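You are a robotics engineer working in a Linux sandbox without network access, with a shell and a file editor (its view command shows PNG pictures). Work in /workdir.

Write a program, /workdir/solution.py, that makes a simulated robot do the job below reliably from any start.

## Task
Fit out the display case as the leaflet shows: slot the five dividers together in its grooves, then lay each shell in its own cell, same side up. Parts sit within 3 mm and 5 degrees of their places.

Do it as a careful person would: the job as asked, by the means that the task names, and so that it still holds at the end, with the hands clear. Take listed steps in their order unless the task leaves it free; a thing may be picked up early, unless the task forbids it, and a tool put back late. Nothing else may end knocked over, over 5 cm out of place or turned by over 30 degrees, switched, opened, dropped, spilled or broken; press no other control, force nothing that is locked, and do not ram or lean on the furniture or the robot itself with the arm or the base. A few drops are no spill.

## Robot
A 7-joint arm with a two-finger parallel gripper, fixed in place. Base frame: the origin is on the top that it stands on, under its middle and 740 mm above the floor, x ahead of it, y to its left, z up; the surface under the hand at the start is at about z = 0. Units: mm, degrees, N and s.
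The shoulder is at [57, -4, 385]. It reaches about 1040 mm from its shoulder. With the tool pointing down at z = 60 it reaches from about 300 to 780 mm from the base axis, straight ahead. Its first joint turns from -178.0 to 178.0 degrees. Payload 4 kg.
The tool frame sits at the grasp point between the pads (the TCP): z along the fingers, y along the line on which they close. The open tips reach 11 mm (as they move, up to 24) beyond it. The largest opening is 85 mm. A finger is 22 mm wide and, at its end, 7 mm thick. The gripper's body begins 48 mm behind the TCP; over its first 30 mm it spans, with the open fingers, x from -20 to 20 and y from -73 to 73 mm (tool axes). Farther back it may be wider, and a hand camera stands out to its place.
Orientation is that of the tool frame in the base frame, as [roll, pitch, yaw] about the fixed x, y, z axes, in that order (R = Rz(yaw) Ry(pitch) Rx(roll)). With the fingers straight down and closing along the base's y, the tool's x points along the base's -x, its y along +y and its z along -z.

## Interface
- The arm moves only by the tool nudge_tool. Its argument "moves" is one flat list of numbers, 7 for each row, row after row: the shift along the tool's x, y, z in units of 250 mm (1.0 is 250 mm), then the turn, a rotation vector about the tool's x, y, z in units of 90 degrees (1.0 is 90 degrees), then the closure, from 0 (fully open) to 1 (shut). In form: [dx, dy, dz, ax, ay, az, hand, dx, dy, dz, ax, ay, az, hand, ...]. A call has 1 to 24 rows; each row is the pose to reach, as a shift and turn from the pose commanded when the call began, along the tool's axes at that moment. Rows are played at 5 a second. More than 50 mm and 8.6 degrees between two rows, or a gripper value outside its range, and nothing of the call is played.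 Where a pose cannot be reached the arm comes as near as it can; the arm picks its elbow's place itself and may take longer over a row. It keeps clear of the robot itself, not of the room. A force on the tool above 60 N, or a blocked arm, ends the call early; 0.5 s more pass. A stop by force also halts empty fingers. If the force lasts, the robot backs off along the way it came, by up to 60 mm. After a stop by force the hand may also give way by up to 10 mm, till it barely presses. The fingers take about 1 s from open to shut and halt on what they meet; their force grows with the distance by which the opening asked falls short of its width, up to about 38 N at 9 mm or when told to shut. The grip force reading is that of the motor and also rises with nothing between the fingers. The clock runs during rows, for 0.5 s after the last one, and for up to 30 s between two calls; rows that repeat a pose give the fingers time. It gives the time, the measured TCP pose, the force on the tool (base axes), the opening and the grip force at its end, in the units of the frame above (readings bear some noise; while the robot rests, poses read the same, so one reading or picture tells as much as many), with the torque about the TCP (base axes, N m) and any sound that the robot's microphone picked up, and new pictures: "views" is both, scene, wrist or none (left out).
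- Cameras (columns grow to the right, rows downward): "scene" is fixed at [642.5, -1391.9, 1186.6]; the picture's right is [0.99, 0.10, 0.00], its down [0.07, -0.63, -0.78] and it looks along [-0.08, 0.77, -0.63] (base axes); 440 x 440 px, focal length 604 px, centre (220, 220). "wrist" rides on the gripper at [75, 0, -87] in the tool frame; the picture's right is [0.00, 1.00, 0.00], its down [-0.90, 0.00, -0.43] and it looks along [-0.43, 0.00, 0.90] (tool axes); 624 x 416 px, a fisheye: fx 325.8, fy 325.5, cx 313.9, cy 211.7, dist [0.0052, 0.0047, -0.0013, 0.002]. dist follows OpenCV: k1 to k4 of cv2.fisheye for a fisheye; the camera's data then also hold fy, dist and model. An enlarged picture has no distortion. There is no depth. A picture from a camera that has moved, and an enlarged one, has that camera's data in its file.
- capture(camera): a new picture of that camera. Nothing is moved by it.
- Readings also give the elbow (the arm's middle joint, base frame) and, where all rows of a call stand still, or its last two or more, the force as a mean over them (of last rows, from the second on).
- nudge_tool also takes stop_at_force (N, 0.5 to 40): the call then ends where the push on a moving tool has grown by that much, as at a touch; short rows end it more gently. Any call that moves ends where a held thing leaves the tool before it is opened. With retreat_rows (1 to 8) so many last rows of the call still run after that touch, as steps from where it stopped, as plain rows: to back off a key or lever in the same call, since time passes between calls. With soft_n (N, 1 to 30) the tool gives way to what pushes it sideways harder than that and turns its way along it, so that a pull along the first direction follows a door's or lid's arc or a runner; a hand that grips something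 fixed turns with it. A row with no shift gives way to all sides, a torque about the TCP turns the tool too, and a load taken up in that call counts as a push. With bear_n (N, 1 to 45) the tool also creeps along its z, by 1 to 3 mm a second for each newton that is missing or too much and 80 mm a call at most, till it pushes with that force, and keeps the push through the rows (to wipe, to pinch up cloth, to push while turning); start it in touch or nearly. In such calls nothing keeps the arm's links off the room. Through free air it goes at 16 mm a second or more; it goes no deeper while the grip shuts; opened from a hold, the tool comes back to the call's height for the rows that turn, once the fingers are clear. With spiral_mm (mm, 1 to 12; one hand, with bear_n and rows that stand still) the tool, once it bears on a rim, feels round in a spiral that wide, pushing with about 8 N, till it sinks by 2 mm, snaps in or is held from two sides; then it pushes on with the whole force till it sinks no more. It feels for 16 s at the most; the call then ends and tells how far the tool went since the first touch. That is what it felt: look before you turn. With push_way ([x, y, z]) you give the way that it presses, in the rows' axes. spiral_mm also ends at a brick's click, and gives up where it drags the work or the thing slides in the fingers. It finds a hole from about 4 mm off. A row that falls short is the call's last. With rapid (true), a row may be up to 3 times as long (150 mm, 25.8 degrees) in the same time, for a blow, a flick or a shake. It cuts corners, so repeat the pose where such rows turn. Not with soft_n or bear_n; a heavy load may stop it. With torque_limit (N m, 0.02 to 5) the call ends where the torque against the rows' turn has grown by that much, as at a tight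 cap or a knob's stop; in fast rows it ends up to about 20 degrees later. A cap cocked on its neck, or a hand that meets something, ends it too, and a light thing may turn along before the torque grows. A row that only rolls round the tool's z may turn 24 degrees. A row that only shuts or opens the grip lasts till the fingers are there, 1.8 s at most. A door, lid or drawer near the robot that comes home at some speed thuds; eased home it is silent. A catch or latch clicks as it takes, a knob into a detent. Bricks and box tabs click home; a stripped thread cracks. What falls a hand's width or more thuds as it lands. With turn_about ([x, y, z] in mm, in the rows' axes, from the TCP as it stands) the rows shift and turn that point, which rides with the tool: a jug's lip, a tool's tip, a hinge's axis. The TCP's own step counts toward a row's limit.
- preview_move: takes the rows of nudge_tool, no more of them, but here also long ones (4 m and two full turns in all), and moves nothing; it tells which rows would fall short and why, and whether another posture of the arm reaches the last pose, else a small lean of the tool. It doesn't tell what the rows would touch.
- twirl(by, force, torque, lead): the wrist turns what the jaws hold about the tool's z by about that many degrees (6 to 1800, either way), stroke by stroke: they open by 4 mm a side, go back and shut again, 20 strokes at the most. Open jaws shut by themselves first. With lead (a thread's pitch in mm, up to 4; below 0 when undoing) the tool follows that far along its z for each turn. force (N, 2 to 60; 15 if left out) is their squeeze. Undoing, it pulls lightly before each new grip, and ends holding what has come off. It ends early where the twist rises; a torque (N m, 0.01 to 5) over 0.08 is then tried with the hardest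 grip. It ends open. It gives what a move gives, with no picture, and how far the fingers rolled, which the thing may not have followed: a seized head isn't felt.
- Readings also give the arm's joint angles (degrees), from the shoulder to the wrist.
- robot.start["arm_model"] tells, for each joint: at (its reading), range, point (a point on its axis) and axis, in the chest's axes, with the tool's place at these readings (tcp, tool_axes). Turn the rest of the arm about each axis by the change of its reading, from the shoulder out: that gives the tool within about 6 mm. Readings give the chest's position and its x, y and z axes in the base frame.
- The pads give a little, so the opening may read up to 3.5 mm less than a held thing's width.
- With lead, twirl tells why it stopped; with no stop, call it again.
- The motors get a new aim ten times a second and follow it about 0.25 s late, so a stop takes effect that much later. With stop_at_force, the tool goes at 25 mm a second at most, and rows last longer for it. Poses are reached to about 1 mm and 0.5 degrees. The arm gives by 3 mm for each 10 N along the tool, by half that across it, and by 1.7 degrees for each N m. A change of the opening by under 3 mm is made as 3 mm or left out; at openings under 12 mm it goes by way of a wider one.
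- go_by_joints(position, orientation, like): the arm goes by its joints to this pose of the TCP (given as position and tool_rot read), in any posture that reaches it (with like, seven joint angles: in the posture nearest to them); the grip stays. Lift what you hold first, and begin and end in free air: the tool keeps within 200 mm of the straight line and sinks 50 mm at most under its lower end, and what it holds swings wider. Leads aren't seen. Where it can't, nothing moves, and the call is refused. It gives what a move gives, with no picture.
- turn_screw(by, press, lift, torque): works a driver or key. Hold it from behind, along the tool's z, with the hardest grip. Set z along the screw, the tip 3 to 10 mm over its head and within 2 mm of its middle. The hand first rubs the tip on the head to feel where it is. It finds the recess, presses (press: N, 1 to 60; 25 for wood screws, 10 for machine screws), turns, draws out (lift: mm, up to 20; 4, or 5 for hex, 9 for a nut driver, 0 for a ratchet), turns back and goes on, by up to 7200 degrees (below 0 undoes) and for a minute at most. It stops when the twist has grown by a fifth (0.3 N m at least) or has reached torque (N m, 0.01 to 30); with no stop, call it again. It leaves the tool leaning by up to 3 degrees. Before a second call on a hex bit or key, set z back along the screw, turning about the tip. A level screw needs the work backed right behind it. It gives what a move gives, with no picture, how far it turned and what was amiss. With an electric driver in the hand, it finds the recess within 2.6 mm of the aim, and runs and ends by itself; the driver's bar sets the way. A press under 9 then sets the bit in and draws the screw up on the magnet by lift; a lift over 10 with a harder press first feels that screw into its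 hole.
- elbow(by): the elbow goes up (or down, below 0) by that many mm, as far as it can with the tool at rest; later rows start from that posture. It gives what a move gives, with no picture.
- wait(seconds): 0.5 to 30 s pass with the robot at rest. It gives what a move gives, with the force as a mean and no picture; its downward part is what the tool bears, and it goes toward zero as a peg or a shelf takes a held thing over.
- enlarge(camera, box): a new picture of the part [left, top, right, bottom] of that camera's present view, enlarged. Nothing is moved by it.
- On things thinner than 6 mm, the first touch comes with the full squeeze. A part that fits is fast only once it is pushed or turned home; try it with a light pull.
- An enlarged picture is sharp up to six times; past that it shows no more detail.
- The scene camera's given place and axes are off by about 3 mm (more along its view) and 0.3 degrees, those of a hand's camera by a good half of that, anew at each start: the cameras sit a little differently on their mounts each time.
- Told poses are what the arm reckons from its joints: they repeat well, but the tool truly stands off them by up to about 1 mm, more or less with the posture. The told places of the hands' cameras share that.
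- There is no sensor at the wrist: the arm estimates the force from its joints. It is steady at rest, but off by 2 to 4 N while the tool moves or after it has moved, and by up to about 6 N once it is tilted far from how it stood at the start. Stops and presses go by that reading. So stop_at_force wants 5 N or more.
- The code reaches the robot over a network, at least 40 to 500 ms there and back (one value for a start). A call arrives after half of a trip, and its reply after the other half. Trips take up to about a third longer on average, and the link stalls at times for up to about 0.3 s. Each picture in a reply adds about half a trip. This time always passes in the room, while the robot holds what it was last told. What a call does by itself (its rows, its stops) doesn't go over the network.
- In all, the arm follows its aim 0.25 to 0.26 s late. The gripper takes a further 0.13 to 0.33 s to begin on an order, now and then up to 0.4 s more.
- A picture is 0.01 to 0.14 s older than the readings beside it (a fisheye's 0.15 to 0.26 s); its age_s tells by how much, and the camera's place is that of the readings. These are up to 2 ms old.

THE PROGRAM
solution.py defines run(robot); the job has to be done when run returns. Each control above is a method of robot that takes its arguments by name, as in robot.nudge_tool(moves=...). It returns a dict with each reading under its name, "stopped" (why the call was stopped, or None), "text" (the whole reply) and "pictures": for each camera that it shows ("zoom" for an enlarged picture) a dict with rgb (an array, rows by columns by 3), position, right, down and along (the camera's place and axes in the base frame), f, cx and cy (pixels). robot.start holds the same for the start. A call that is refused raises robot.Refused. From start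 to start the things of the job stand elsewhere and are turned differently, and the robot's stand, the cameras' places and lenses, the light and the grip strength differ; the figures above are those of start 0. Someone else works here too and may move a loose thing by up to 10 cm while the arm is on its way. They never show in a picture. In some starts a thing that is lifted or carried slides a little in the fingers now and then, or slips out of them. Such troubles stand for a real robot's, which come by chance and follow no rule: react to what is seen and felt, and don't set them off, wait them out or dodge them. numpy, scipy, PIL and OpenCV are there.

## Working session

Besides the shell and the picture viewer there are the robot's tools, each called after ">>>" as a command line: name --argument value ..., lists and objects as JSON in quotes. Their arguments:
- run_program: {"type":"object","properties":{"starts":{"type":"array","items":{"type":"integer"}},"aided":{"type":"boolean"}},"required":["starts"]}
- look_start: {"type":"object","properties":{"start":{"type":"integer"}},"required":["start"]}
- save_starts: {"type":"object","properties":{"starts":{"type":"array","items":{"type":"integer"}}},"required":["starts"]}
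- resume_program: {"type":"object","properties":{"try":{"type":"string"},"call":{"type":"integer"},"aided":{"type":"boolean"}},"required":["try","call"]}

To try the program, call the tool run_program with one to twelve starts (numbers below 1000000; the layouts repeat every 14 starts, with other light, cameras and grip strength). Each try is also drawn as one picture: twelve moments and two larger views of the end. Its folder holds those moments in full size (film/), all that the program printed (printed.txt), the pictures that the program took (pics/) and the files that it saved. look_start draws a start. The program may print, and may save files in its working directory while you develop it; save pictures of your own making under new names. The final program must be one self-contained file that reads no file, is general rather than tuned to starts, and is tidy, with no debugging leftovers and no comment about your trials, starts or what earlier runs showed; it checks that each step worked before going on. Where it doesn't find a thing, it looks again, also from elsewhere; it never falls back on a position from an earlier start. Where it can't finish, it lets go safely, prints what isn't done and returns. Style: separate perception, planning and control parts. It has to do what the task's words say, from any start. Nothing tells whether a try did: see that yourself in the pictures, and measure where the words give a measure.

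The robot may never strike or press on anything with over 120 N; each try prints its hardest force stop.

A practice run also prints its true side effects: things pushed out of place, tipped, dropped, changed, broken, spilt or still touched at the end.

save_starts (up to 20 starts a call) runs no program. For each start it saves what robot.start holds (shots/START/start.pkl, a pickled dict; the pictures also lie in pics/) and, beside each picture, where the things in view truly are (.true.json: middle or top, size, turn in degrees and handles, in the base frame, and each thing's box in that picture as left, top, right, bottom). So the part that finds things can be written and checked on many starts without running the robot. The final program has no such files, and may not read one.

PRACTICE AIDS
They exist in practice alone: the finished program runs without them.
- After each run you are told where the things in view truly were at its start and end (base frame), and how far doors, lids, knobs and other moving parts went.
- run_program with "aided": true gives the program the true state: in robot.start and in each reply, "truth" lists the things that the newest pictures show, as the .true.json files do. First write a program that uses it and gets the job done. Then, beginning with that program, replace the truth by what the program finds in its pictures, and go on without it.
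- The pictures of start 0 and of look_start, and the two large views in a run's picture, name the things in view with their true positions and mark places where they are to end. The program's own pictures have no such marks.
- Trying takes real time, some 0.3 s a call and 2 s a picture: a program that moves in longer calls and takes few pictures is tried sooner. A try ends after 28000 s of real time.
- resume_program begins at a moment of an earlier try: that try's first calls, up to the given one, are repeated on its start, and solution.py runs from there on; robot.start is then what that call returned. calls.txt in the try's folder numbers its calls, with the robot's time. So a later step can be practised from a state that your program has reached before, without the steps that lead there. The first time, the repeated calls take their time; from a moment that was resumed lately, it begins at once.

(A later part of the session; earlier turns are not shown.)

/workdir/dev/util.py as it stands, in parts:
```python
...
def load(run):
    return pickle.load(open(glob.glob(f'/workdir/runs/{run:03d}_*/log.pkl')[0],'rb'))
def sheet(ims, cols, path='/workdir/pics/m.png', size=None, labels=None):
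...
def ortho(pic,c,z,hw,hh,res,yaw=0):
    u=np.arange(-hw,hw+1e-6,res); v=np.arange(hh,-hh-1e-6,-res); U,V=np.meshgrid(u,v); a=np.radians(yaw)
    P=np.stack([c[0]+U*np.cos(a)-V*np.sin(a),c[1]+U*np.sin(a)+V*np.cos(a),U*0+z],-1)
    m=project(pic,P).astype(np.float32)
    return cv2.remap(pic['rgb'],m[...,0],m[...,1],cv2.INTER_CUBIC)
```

View /workdir/pics/m.png

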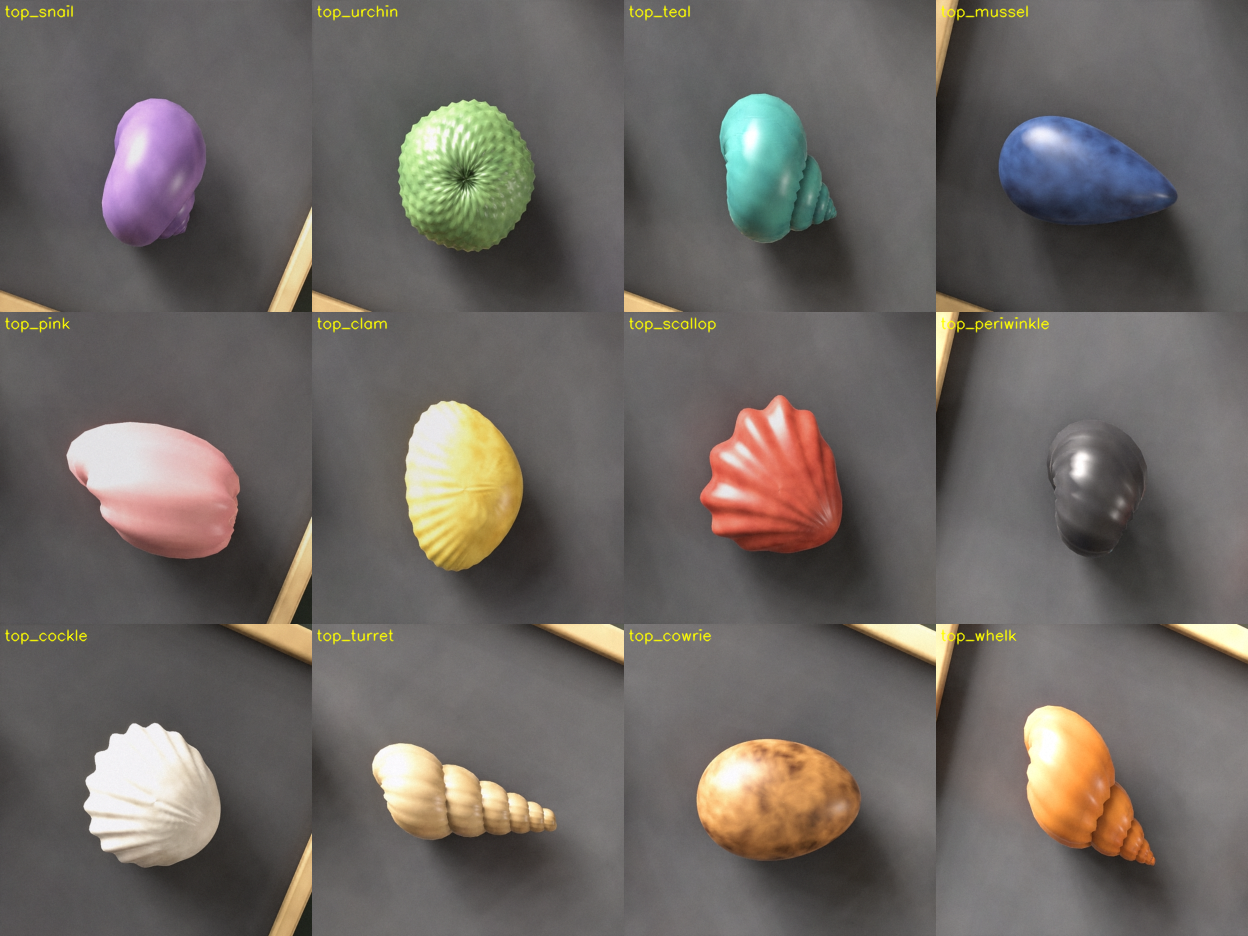

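View /workdir/pics/m2.png

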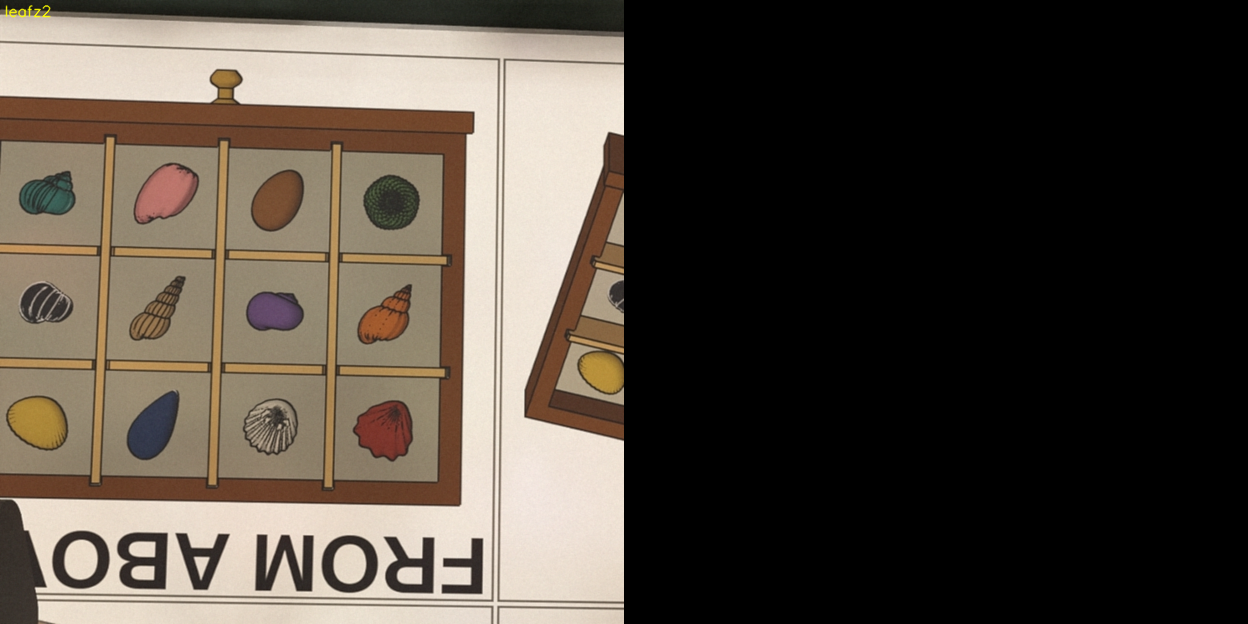

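```bash
cd /workdir/dev; cat > v1.py <<'E'
from util import *
L=load(9)
t=[L[i] for i in (0,1,2,4,5,6,7,8,9,10,11)]
sheet([e['pic']['rgb'] for e in t],3,size=520,labels=[e['tag'] for e in t])
L=load(6)
t=[L[i] for i in (0,1,2,21,22,23,24,25,26)]
sheet([e['pic']['rgb'] for e in t],3,size=520,path='/workdir/pics/m2.png',labels=[e['tag'] for e in t])
E
python3 v1.py
```

```text
(no output)
```

View /workdir/pics/m.png

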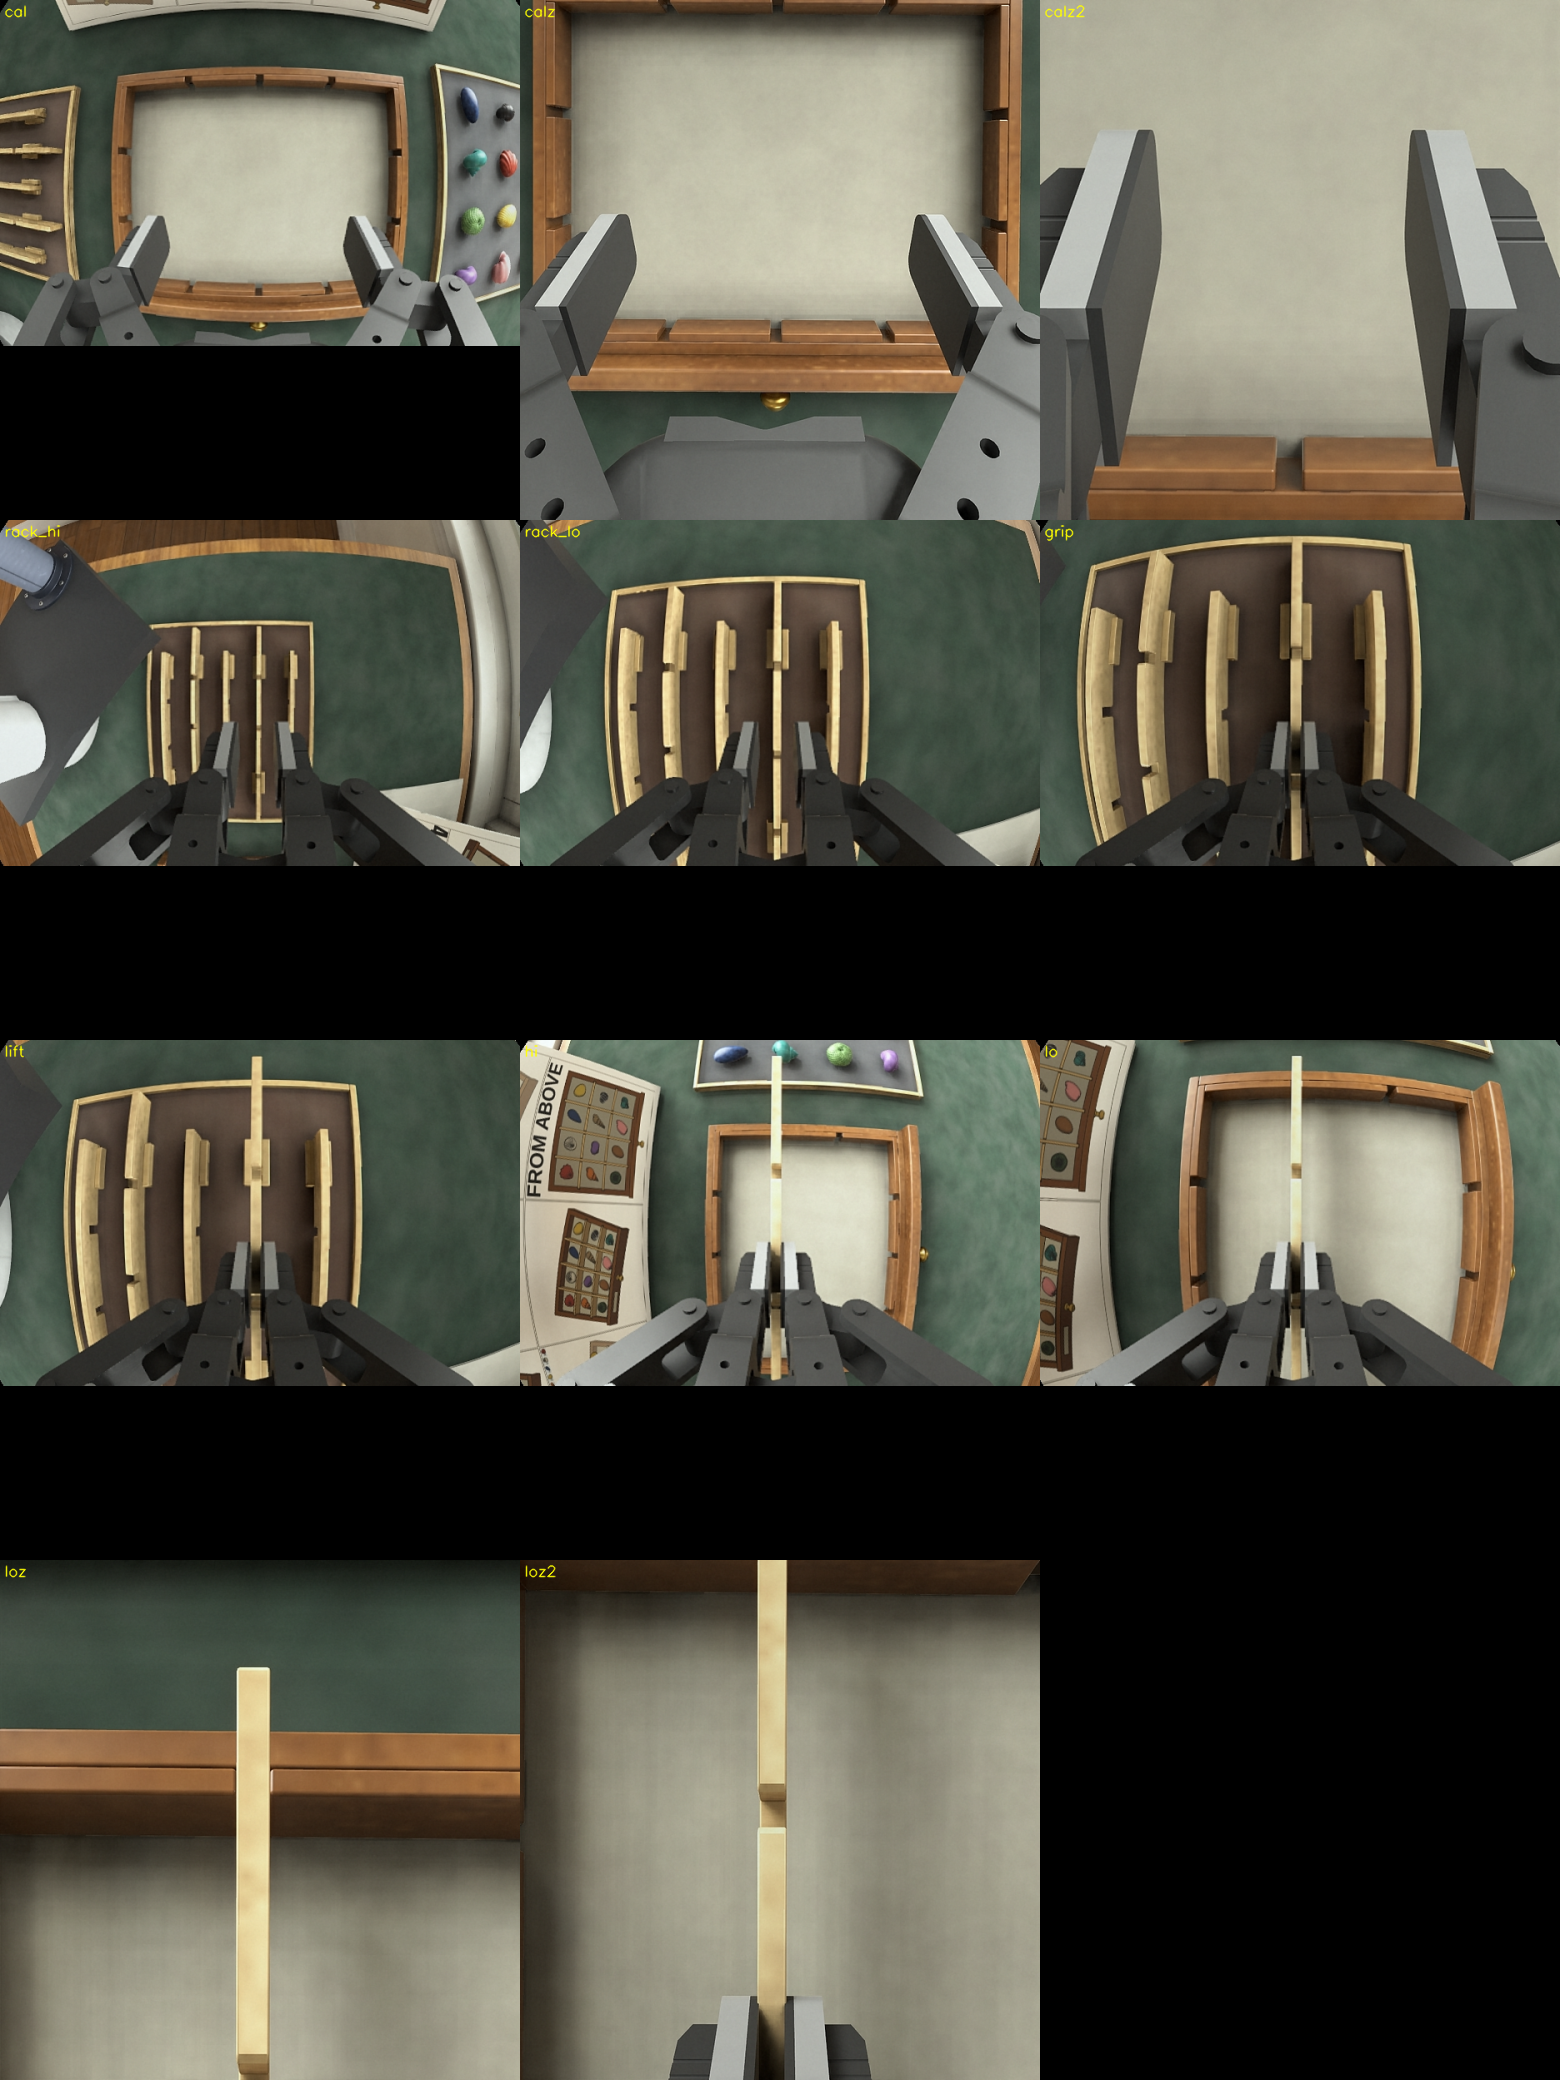

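View /workdir/pics/m2.png

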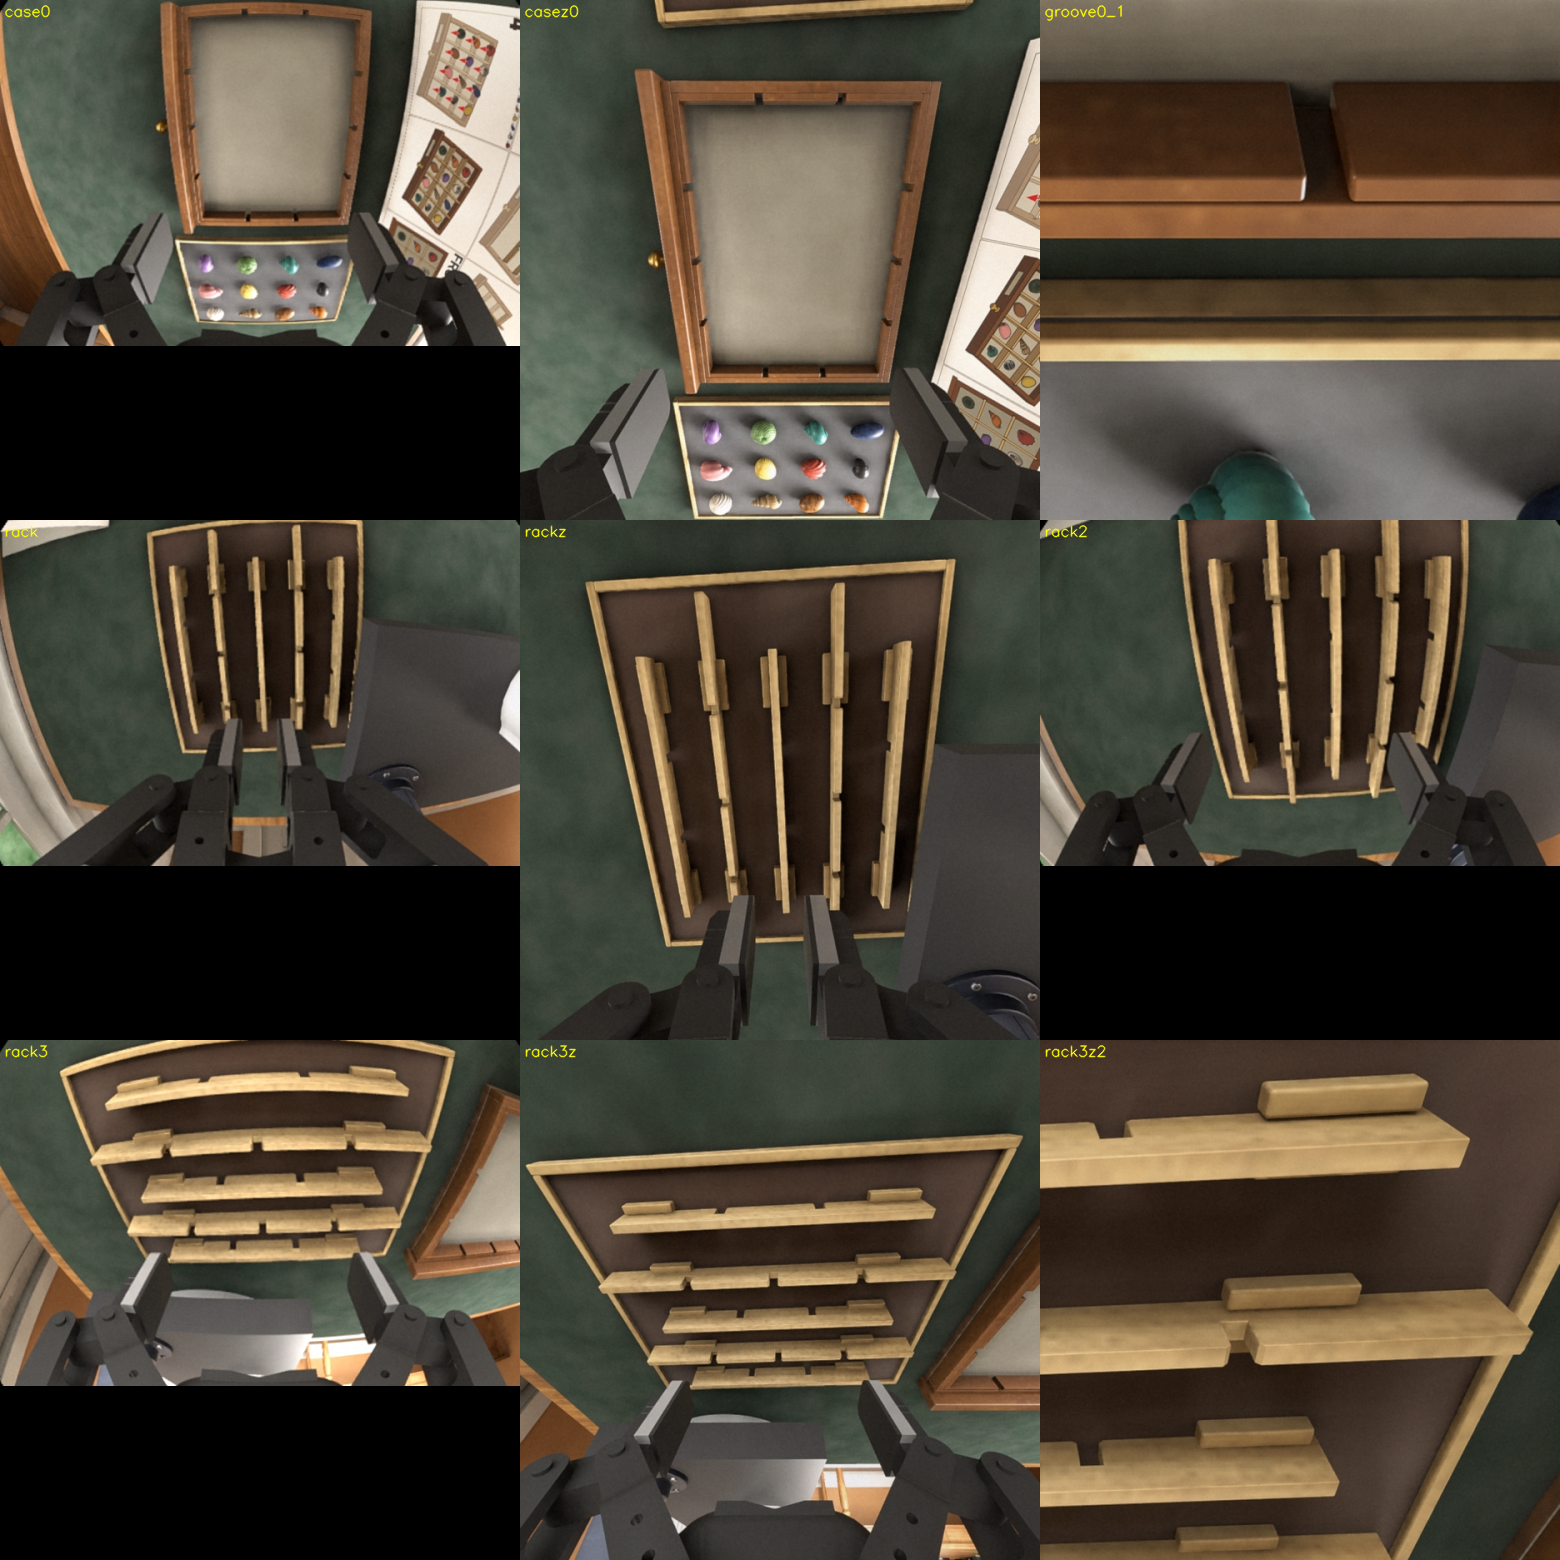

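>>> save_starts --starts '[14,15,16,17,18,19,20,21,22,23,24,25,26,27,34,41,48,55]'

```text
shots/14: start.pkl, pics/000_scene.true.json, pics/000_wrist.true.json
shots/15: start.pkl, pics/000_scene.true.json, pics/000_wrist.true.json
shots/16: start.pkl, pics/000_scene.true.json, pics/000_wrist.true.json
shots/17: start.pkl, pics/000_scene.true.json, pics/000_wrist.true.json
shots/18: start.pkl, pics/000_scene.true.json, pics/000_wrist.true.json
shots/19: start.pkl, pics/000_scene.true.json, pics/000_wrist.true.json
shots/20: start.pkl, pics/000_scene.true.json, pics/000_wrist.true.json
shots/21: start.pkl, pics/000_scene.true.json, pics/000_wrist.true.json
shots/22: start.pkl, pics/000_scene.true.json, pics/000_wrist.true.json
shots/23: start.pkl, pics/000_scene.true.json, pics/000_wrist.true.json
shots/24: start.pkl, pics/000_scene.true.json, pics/000_wrist.true.json
shots/25: start.pkl, pics/000_scene.true.json, pics/000_wrist.true.json
shots/26: start.pkl, pics/000_scene.true.json, pics/000_wrist.true.json
shots/27: start.pkl, pics/000_scene.true.json, pics/000_wrist.true.json
shots/34: start.pkl, pics/000_scene.true.json, pics/000_wrist.true.json
shots/41: start.pkl, pics/000_scene.true.json, pics/000_wrist.true.json
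shots/48: start.pkl, pics/000_scene.true.json, pics/000_wrist.true.json
shots/55: start.pkl, pics/000_scene.true.json, pics/000_wrist.true.json
```

```bash
cd /workdir; cat shots/0/pics/000_wrist.json; echo; cat shots/2/pics/000_scene.json; python3 -c "
import pickle
s=pickle.load(open('shots/0/start.pkl','rb')); print(s.keys()); print(s['arm_model']); print({k:v for k,v in s['pictures']['wrist'].items() if k!='rgb'})"; ls runs/009_start3 runs/009_start3/pics | head -30; head -20 runs/009_start3/calls.txt | cut -c1-200
```

```text
{"position": [434.7, 10.5, 438.8], "right": [0.0045, 1.0, 0.0007], "down": [0.9029, -0.0043, 0.4299], "along": [0.4299, -0.0013, -0.9029], "f": 325.8, "cx": 313.9, "cy": 211.7, "fy": 325.5, "dist": [0.0052, 0.0047, -0.0013, 0.002], "model": "fisheye", "age_s": 0.23}
{"position": [959.6, -104.1, 767.2], "right": [0.5451, 0.8384, 0.0], "down": [0.5969, -0.3881, -0.7022], "along": [-0.5887, 0.3828, -0.712], "f": 478.9, "cx": 220.0, "cy": 220.0, "age_s": 0.097}dict_keys(['stopped', 'text', 'time_s', 'position', 'tool_rot', 'wrist_force', 'ft_torque', 'gripper_width', 'gripper_force', 'joint angles', 'elbow', 'chest position', 'chest axes', 'pictures', 'arm_model'])
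{'at': [-39.65, 41.79, -74.54, 87.63, 40.48, 81.55, 142.62], 'range': [[-175.0, 175.0], [-126.0, 126.0], [-175.0, 175.0], [2.0, 145.0], [-175.0, 175.0], [-117.0, 117.0], [-175.0, 175.0]], 'point': [[60.0, 0.0, -128.3], [56.6, -4.1, 0.0], [160.4, -98.5, 156.9], [265.9, -183.7, 317.9], [427.9, -55.0, 291.4], [511.3, 8.4, 275.8], [511.2, 8.5, 108.4]], 'axis': [[0.0, 0.0, 1.0], [0.6381, 0.7699, 0.0], [-0.513, 0.4252, -0.7456], [-0.3832, 0.6639, 0.6422], [-0.7886, -0.5971, 0.1467], [-0.6037, 0.7972, 0.0001], [-0.0002, -0.0003, 1.0]], 'slides': [False, False, False, False, False, False, False], 'tcp': [511.2, 8.6, -33.7], 'tool_axes': [[-1.0, 0.0044, -0.0002], [0.0044, 1.0, 0.0003], [0.0002, 0.0003, -1.0]]}
{'position': array([434.7,  10.5, 438.8]), 'right': array([4.5e-03, 1.0e+00, 7.0e-04]), 'down': array([ 0.9029, -0.0043,  0.4299]), 'along': array([ 0.4299, -0.0013, -0.9029]), 'f': 325.8, 'cx': 313.9, 'cy': 211.7, 'fy': 325.5, 'dist': array([ 0.0052,  0.0047, -0.0013,  0.002 ]), 'model': 'fisheye', 'age_s': 0.23}
runs/009_start3:
calls.txt
film
film.png
log.pkl
out.txt
pics
printed.txt
solution.py

runs/009_start3/pics:
000_scene.json
000_scene.png
000_wrist.json
000_wrist.png
005_wrist.json
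005_wrist.png
006_zoom.json
006_zoom.png
009_zoom.json
009_zoom.png
010_zoom.json
010_zoom.png
014_wrist.json
014_wrist.png
016_wrist.json
016_wrist.png
021_wrist.json
021_wrist.png
023_wrist.json
1 1.4 s nudge_tool
2 5.9 s nudge_tool
3 8.3 s nudge_tool
4 8.7 s capture
5 9.2 s enlarge
6 12.0 s nudge_tool
7 12.4 s enlarge
8 12.9 s enlarge
9 16.1 s nudge_tool
10 18.1 s nudge_tool
11 18.5 s capture
12 20.7 s nudge_tool
13 21.0 s capture
14 22.4 s nudge_tool
15 23.4 s nudge_tool
16 25.6 s nudge_tool
17 26.0 s capture
18 27.8 s nudge_tool
19 28.1 s capture
20 29.9 s nudge_tool
```

```bash
cd /workdir/dev; cat > v2.py <<'E'
from util import *
def truth(s):
    T=json.load(open(f'/workdir/shots/{s}/pics/000_scene.true.json'))['things']; return T
ims=[];lab=[]
for s in list(range(28))+[34,41,48,55]:
    st=pickle.load(open(f'/workdir/shots/{s}/start.pkl','rb')); T=truth(s)
    c=T[0]; d=[t for t in T if 'divider' in t['name']]; sh=[t for t in T if 'shell' in t['name']]
    dc=np.mean([t['centre'] for t in d],0)
    if s<14 or s in (14,20,27,34,41): print(s,c['centre'][:2],c['yaw'],len(d),dc.round()[:2],d[0]['yaw'],len(sh),sh[0]['name'][:5],sh[0]['centre'][:2],sh[0]['yaw'],np.round(st['pictures']['scene']['position']),st['pictures']['scene']['f'],np.round(st['position']),st['pictures']['wrist']['f'],st['pictures']['wrist']['rgb'].shape)
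    ims.append(ortho(st['pictures']['scene'],c['centre'],15,480,260,3,c['yaw'])); lab.append(s)
sheet(ims,4,labels=lab)
E
python3 v2.py
```

```text
0 [472.0, -66.0] -46.0 5 [222. 191.] -42.0 10 scall [697.0, -236.0] 29.0 [  642. -1392.  1187.] 604.4 [511.   9. 351.] 325.8 (416, 624, 3)
1 [465.0, -75.0] -41.0 5 [229. 171.] -23.0 10 scall [697.0, -236.0] 29.0 [ 935. -897. 1010.] 604.4 [475. 265. 331.] 325.8 (416, 624, 3)
2 [373.0, 286.0] -2.0 5 [ 72. 298.] 1.0 10 scall [660.0, 325.0] 74.0 [ 960. -104.  767.] 478.9 [384. 285. 258.] 325.8 (416, 624, 3)
3 [465.0, -59.0] -45.0 5 [241. 187.] -47.0 10 scall [697.0, -236.0] 29.0 [ 595. -639.  864.] 445.9 [476. 262. 351.] 325.8 (416, 624, 3)
4 [465.0, -82.0] -48.0 5 [247. 142.] -45.0 10 scall [697.0, -236.0] 29.0 [ 576. -850.  686.] 533.8 [ 341. -423.  276.] 325.8 (416, 624, 3)
5 [455.0, -71.0] -48.0 5 [248. 166.] -48.0 10 scall [697.0, -236.0] 29.0 [ 534. -854.  648.] 509.0 [537.  81. 243.] 325.8 (416, 624, 3)
6 [376.0, 269.0] 7.0 5 [ 28. 301.] 2.0 10 scall [660.0, 325.0] 74.0 [ 966. -199.  694.] 511.2 [294. 331. 278.] 325.8 (416, 624, 3)
7 [386.0, 284.0] 0.0 5 [ 78. 303.] 3.0 10 scall [660.0, 325.0] 74.0 [1559. -507. 1005.] 604.4 [200. 505. 284.] 325.8 (416, 624, 3)
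8 [480.0, -86.0] -45.0 5 [238. 151.] -28.0 10 scall [697.0, -236.0] 29.0 [ 640. -816.  660.] 518.2 [ 512. -133.  283.] 325.8 (416, 624, 3)
9 [466.0, -72.0] -47.0 5 [226. 193.] -44.0 10 scall [697.0, -236.0] 29.0 [ 743. -710.  764.] 466.1 [481.  78. 351.] 325.8 (416, 624, 3)
10 [478.0, -77.0] -41.0 5 [246. 163.] -47.0 10 scall [697.0, -236.0] 29.0 [ 728. -631.  841.] 454.9 [474. 176. 308.] 325.8 (416, 624, 3)
11 [467.0, -87.0] -42.0 5 [239. 184.] -40.0 10 scall [697.0, -236.0] 29.0 [ 534. -710.  828.] 477.5 [541.  54. 334.] 325.8 (416, 624, 3)
12 [472.0, -81.0] -44.0 5 [258. 130.] -48.0 10 scall [697.0, -236.0] 29.0 [ 634. -587.  901.] 445.1 [371. 216. 262.] 325.8 (416, 624, 3)
13 [370.0, 280.0] -2.0 5 [ 76. 296.] -1.0 10 scall [660.0, 325.0] 74.0 [1306. -404. 1372.] 604.4 [382. 366. 260.] 325.8 (416, 624, 3)
14 [472.0, -66.0] -46.0 5 [222. 191.] -42.0 10 scall [697.0, -236.0] 29.0 [ 807. -862.  424.] 515.2 [ 483. -249.  330.] 325.8 (416, 624, 3)
20 [376.0, 269.0] 7.0 5 [ 28. 301.] 2.0 10 scall [660.0, 325.0] 74.0 [1034. -252. 1129.] 604.4 [342. 416. 273.] 325.8 (416, 624, 3)
27 [370.0, 280.0] -2.0 5 [ 76. 296.] -1.0 10 scall [660.0, 325.0] 74.0 [-171.  -81.  857.] 485.1 [536.  89. 265.] 325.8 (416, 624, 3)
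34 [376.0, 269.0] 7.0 5 [ 28. 301.] 2.0 10 scall [660.0, 326.0] 74.0 [1126.   48.  633.] 496.6 [526. -19. 283.] 325.8 (416, 624, 3)
41 [370.0, 280.0] -2.0 5 [ 76. 296.] -1.0 10 scall [660.0, 325.0] 74.0 [ 968. -110.  766.] 515.8 [543. -24. 346.] 325.8 (416, 624, 3)
```

View /workdir/pics/m.png

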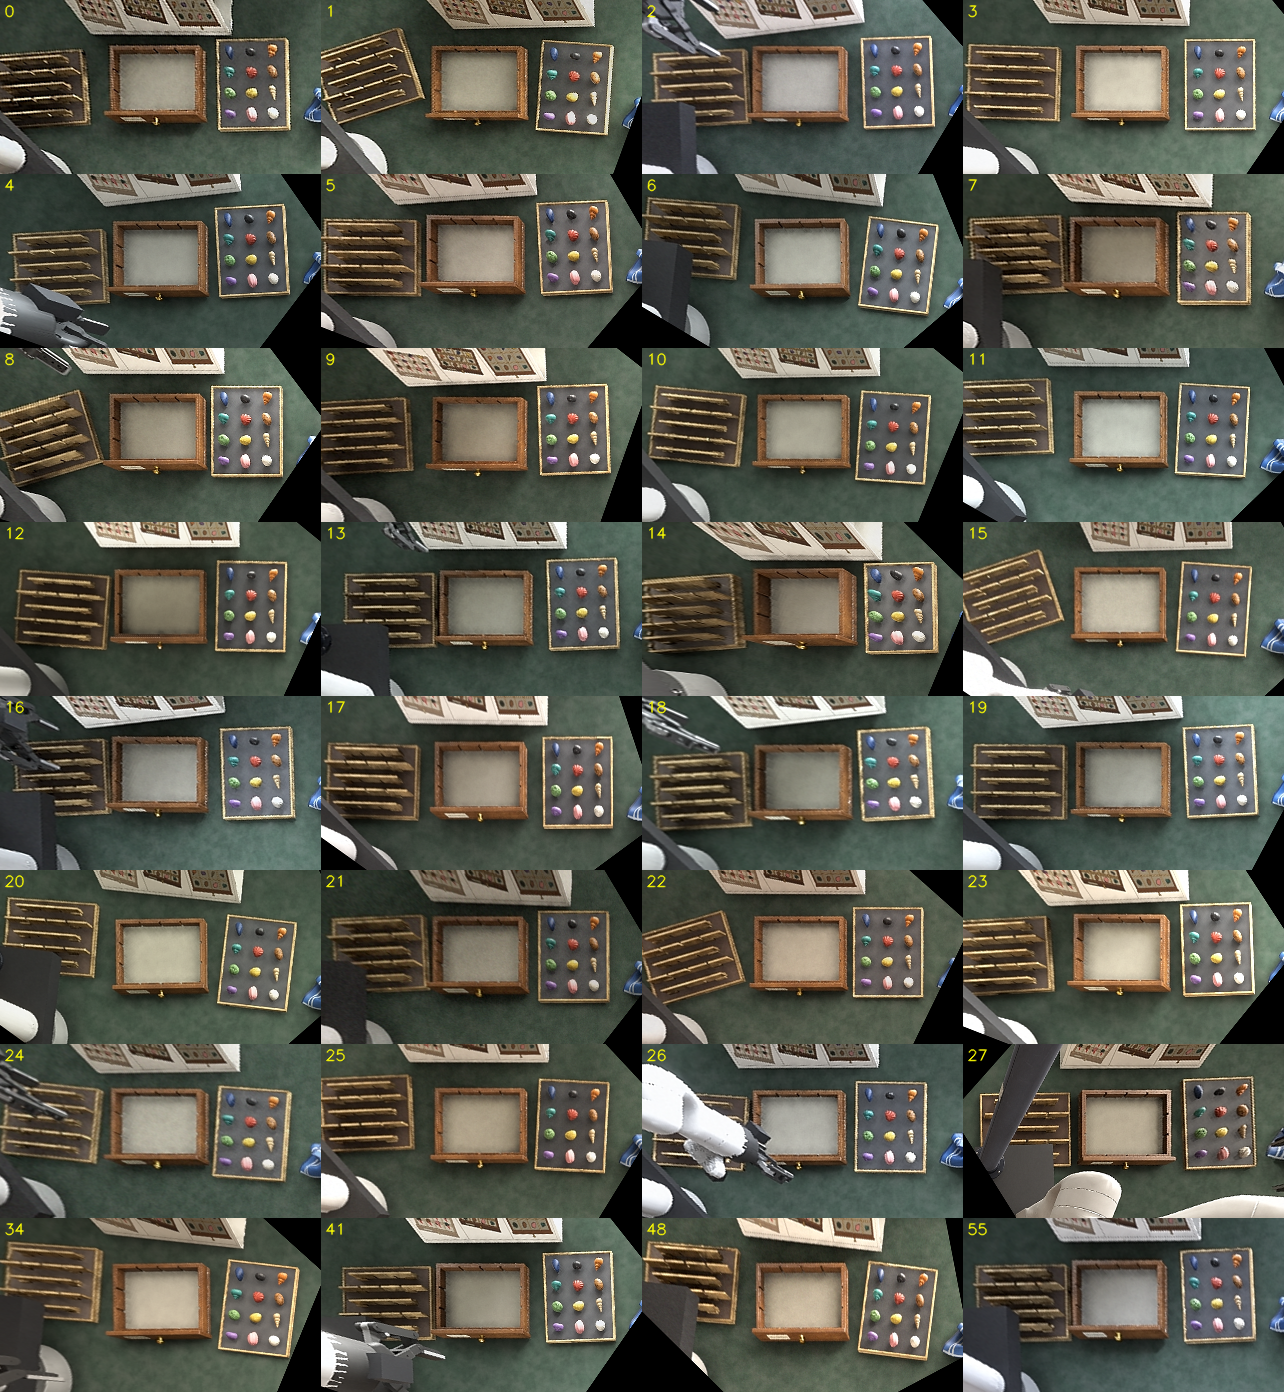

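```bash
mkdir -p /workdir/src; cd /workdir/dev; cat > v3.py <<'E'
from util import *
F={k:[] for k in ('felt','wall','floor','rackfloor','trayfloor','div')}
for s in list(range(26)):
    st=pickle.load(open(f'/workdir/shots/{s}/start.pkl','rb')); T=json.load(open(f'/workdir/shots/{s}/pics/000_scene.true.json'))['things']
    c=T[0]; pic=st['pictures']['scene']; d=[t for t in T if 'divider' in t['name']]
    def med(cen,yaw,u,v,z,hw,hh):
        a=np.radians(yaw); p=[cen[0]+u*np.cos(a)-v*np.sin(a),cen[1]+u*np.sin(a)+v*np.cos(a)]
        im=np.log(ortho(pic,p,z,hw,hh,2,yaw).reshape(-1,3)+8.); m=np.median(im,0); return np.array([m[0]-m[1],m[2]-m[1],m.mean()])
    felt=med(c['centre'],c['yaw'],100,-190,0,100,30)
    F['felt'].append(felt)
    F['wall'].append(med(c['centre'],c['yaw'],0,110,26,100,3)-felt)
    F['floor'].append(med(c['centre'],c['yaw'],0,15,10,60,40)-felt)
    dc=np.mean([t['centre'] for t in d],0)
    F['rackfloor'].append(med(dc,d[0]['yaw'],0,0,8,100,90)-felt)
    F['div'].append(med(dc,d[0]['yaw'],0,0,25,60,2)-felt)
    sc=[t for t in T if 'scallop' in t['name']][0]
    F['trayfloor'].append(med(sc['centre'],sc['yaw']-74,0,-31,8,70,100)-felt)
for k,v in F.items(): print(k,np.median(v,0).round(2),np.std(v,0).round(2))
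L=load(6); e=L[1]
im=ortho(e['pic'],(660,295),12,130,160,0.5,0)
e=L[22]; im2=ortho(e['pic'],(78,303),12,160,130,0.5,3)
sheet([im,im2],2)
E
python3 v3.py
```

```text
felt [-0.16 -0.15  4.45] [0.03 0.04 0.12]
wall [ 0.46 -0.18  0.  ] [0.09 0.07 0.27]
floor [0.2  0.03 0.64] [0.01 0.01 0.09]
rackfloor [ 0.35 -0.15 -0.44] [0.04 0.06 0.15]
trayfloor [0.17 0.13 0.22] [0.01 0.01 0.11]
div [ 0.37 -0.23 -0.2 ] [0.06 0.14 0.56]
```

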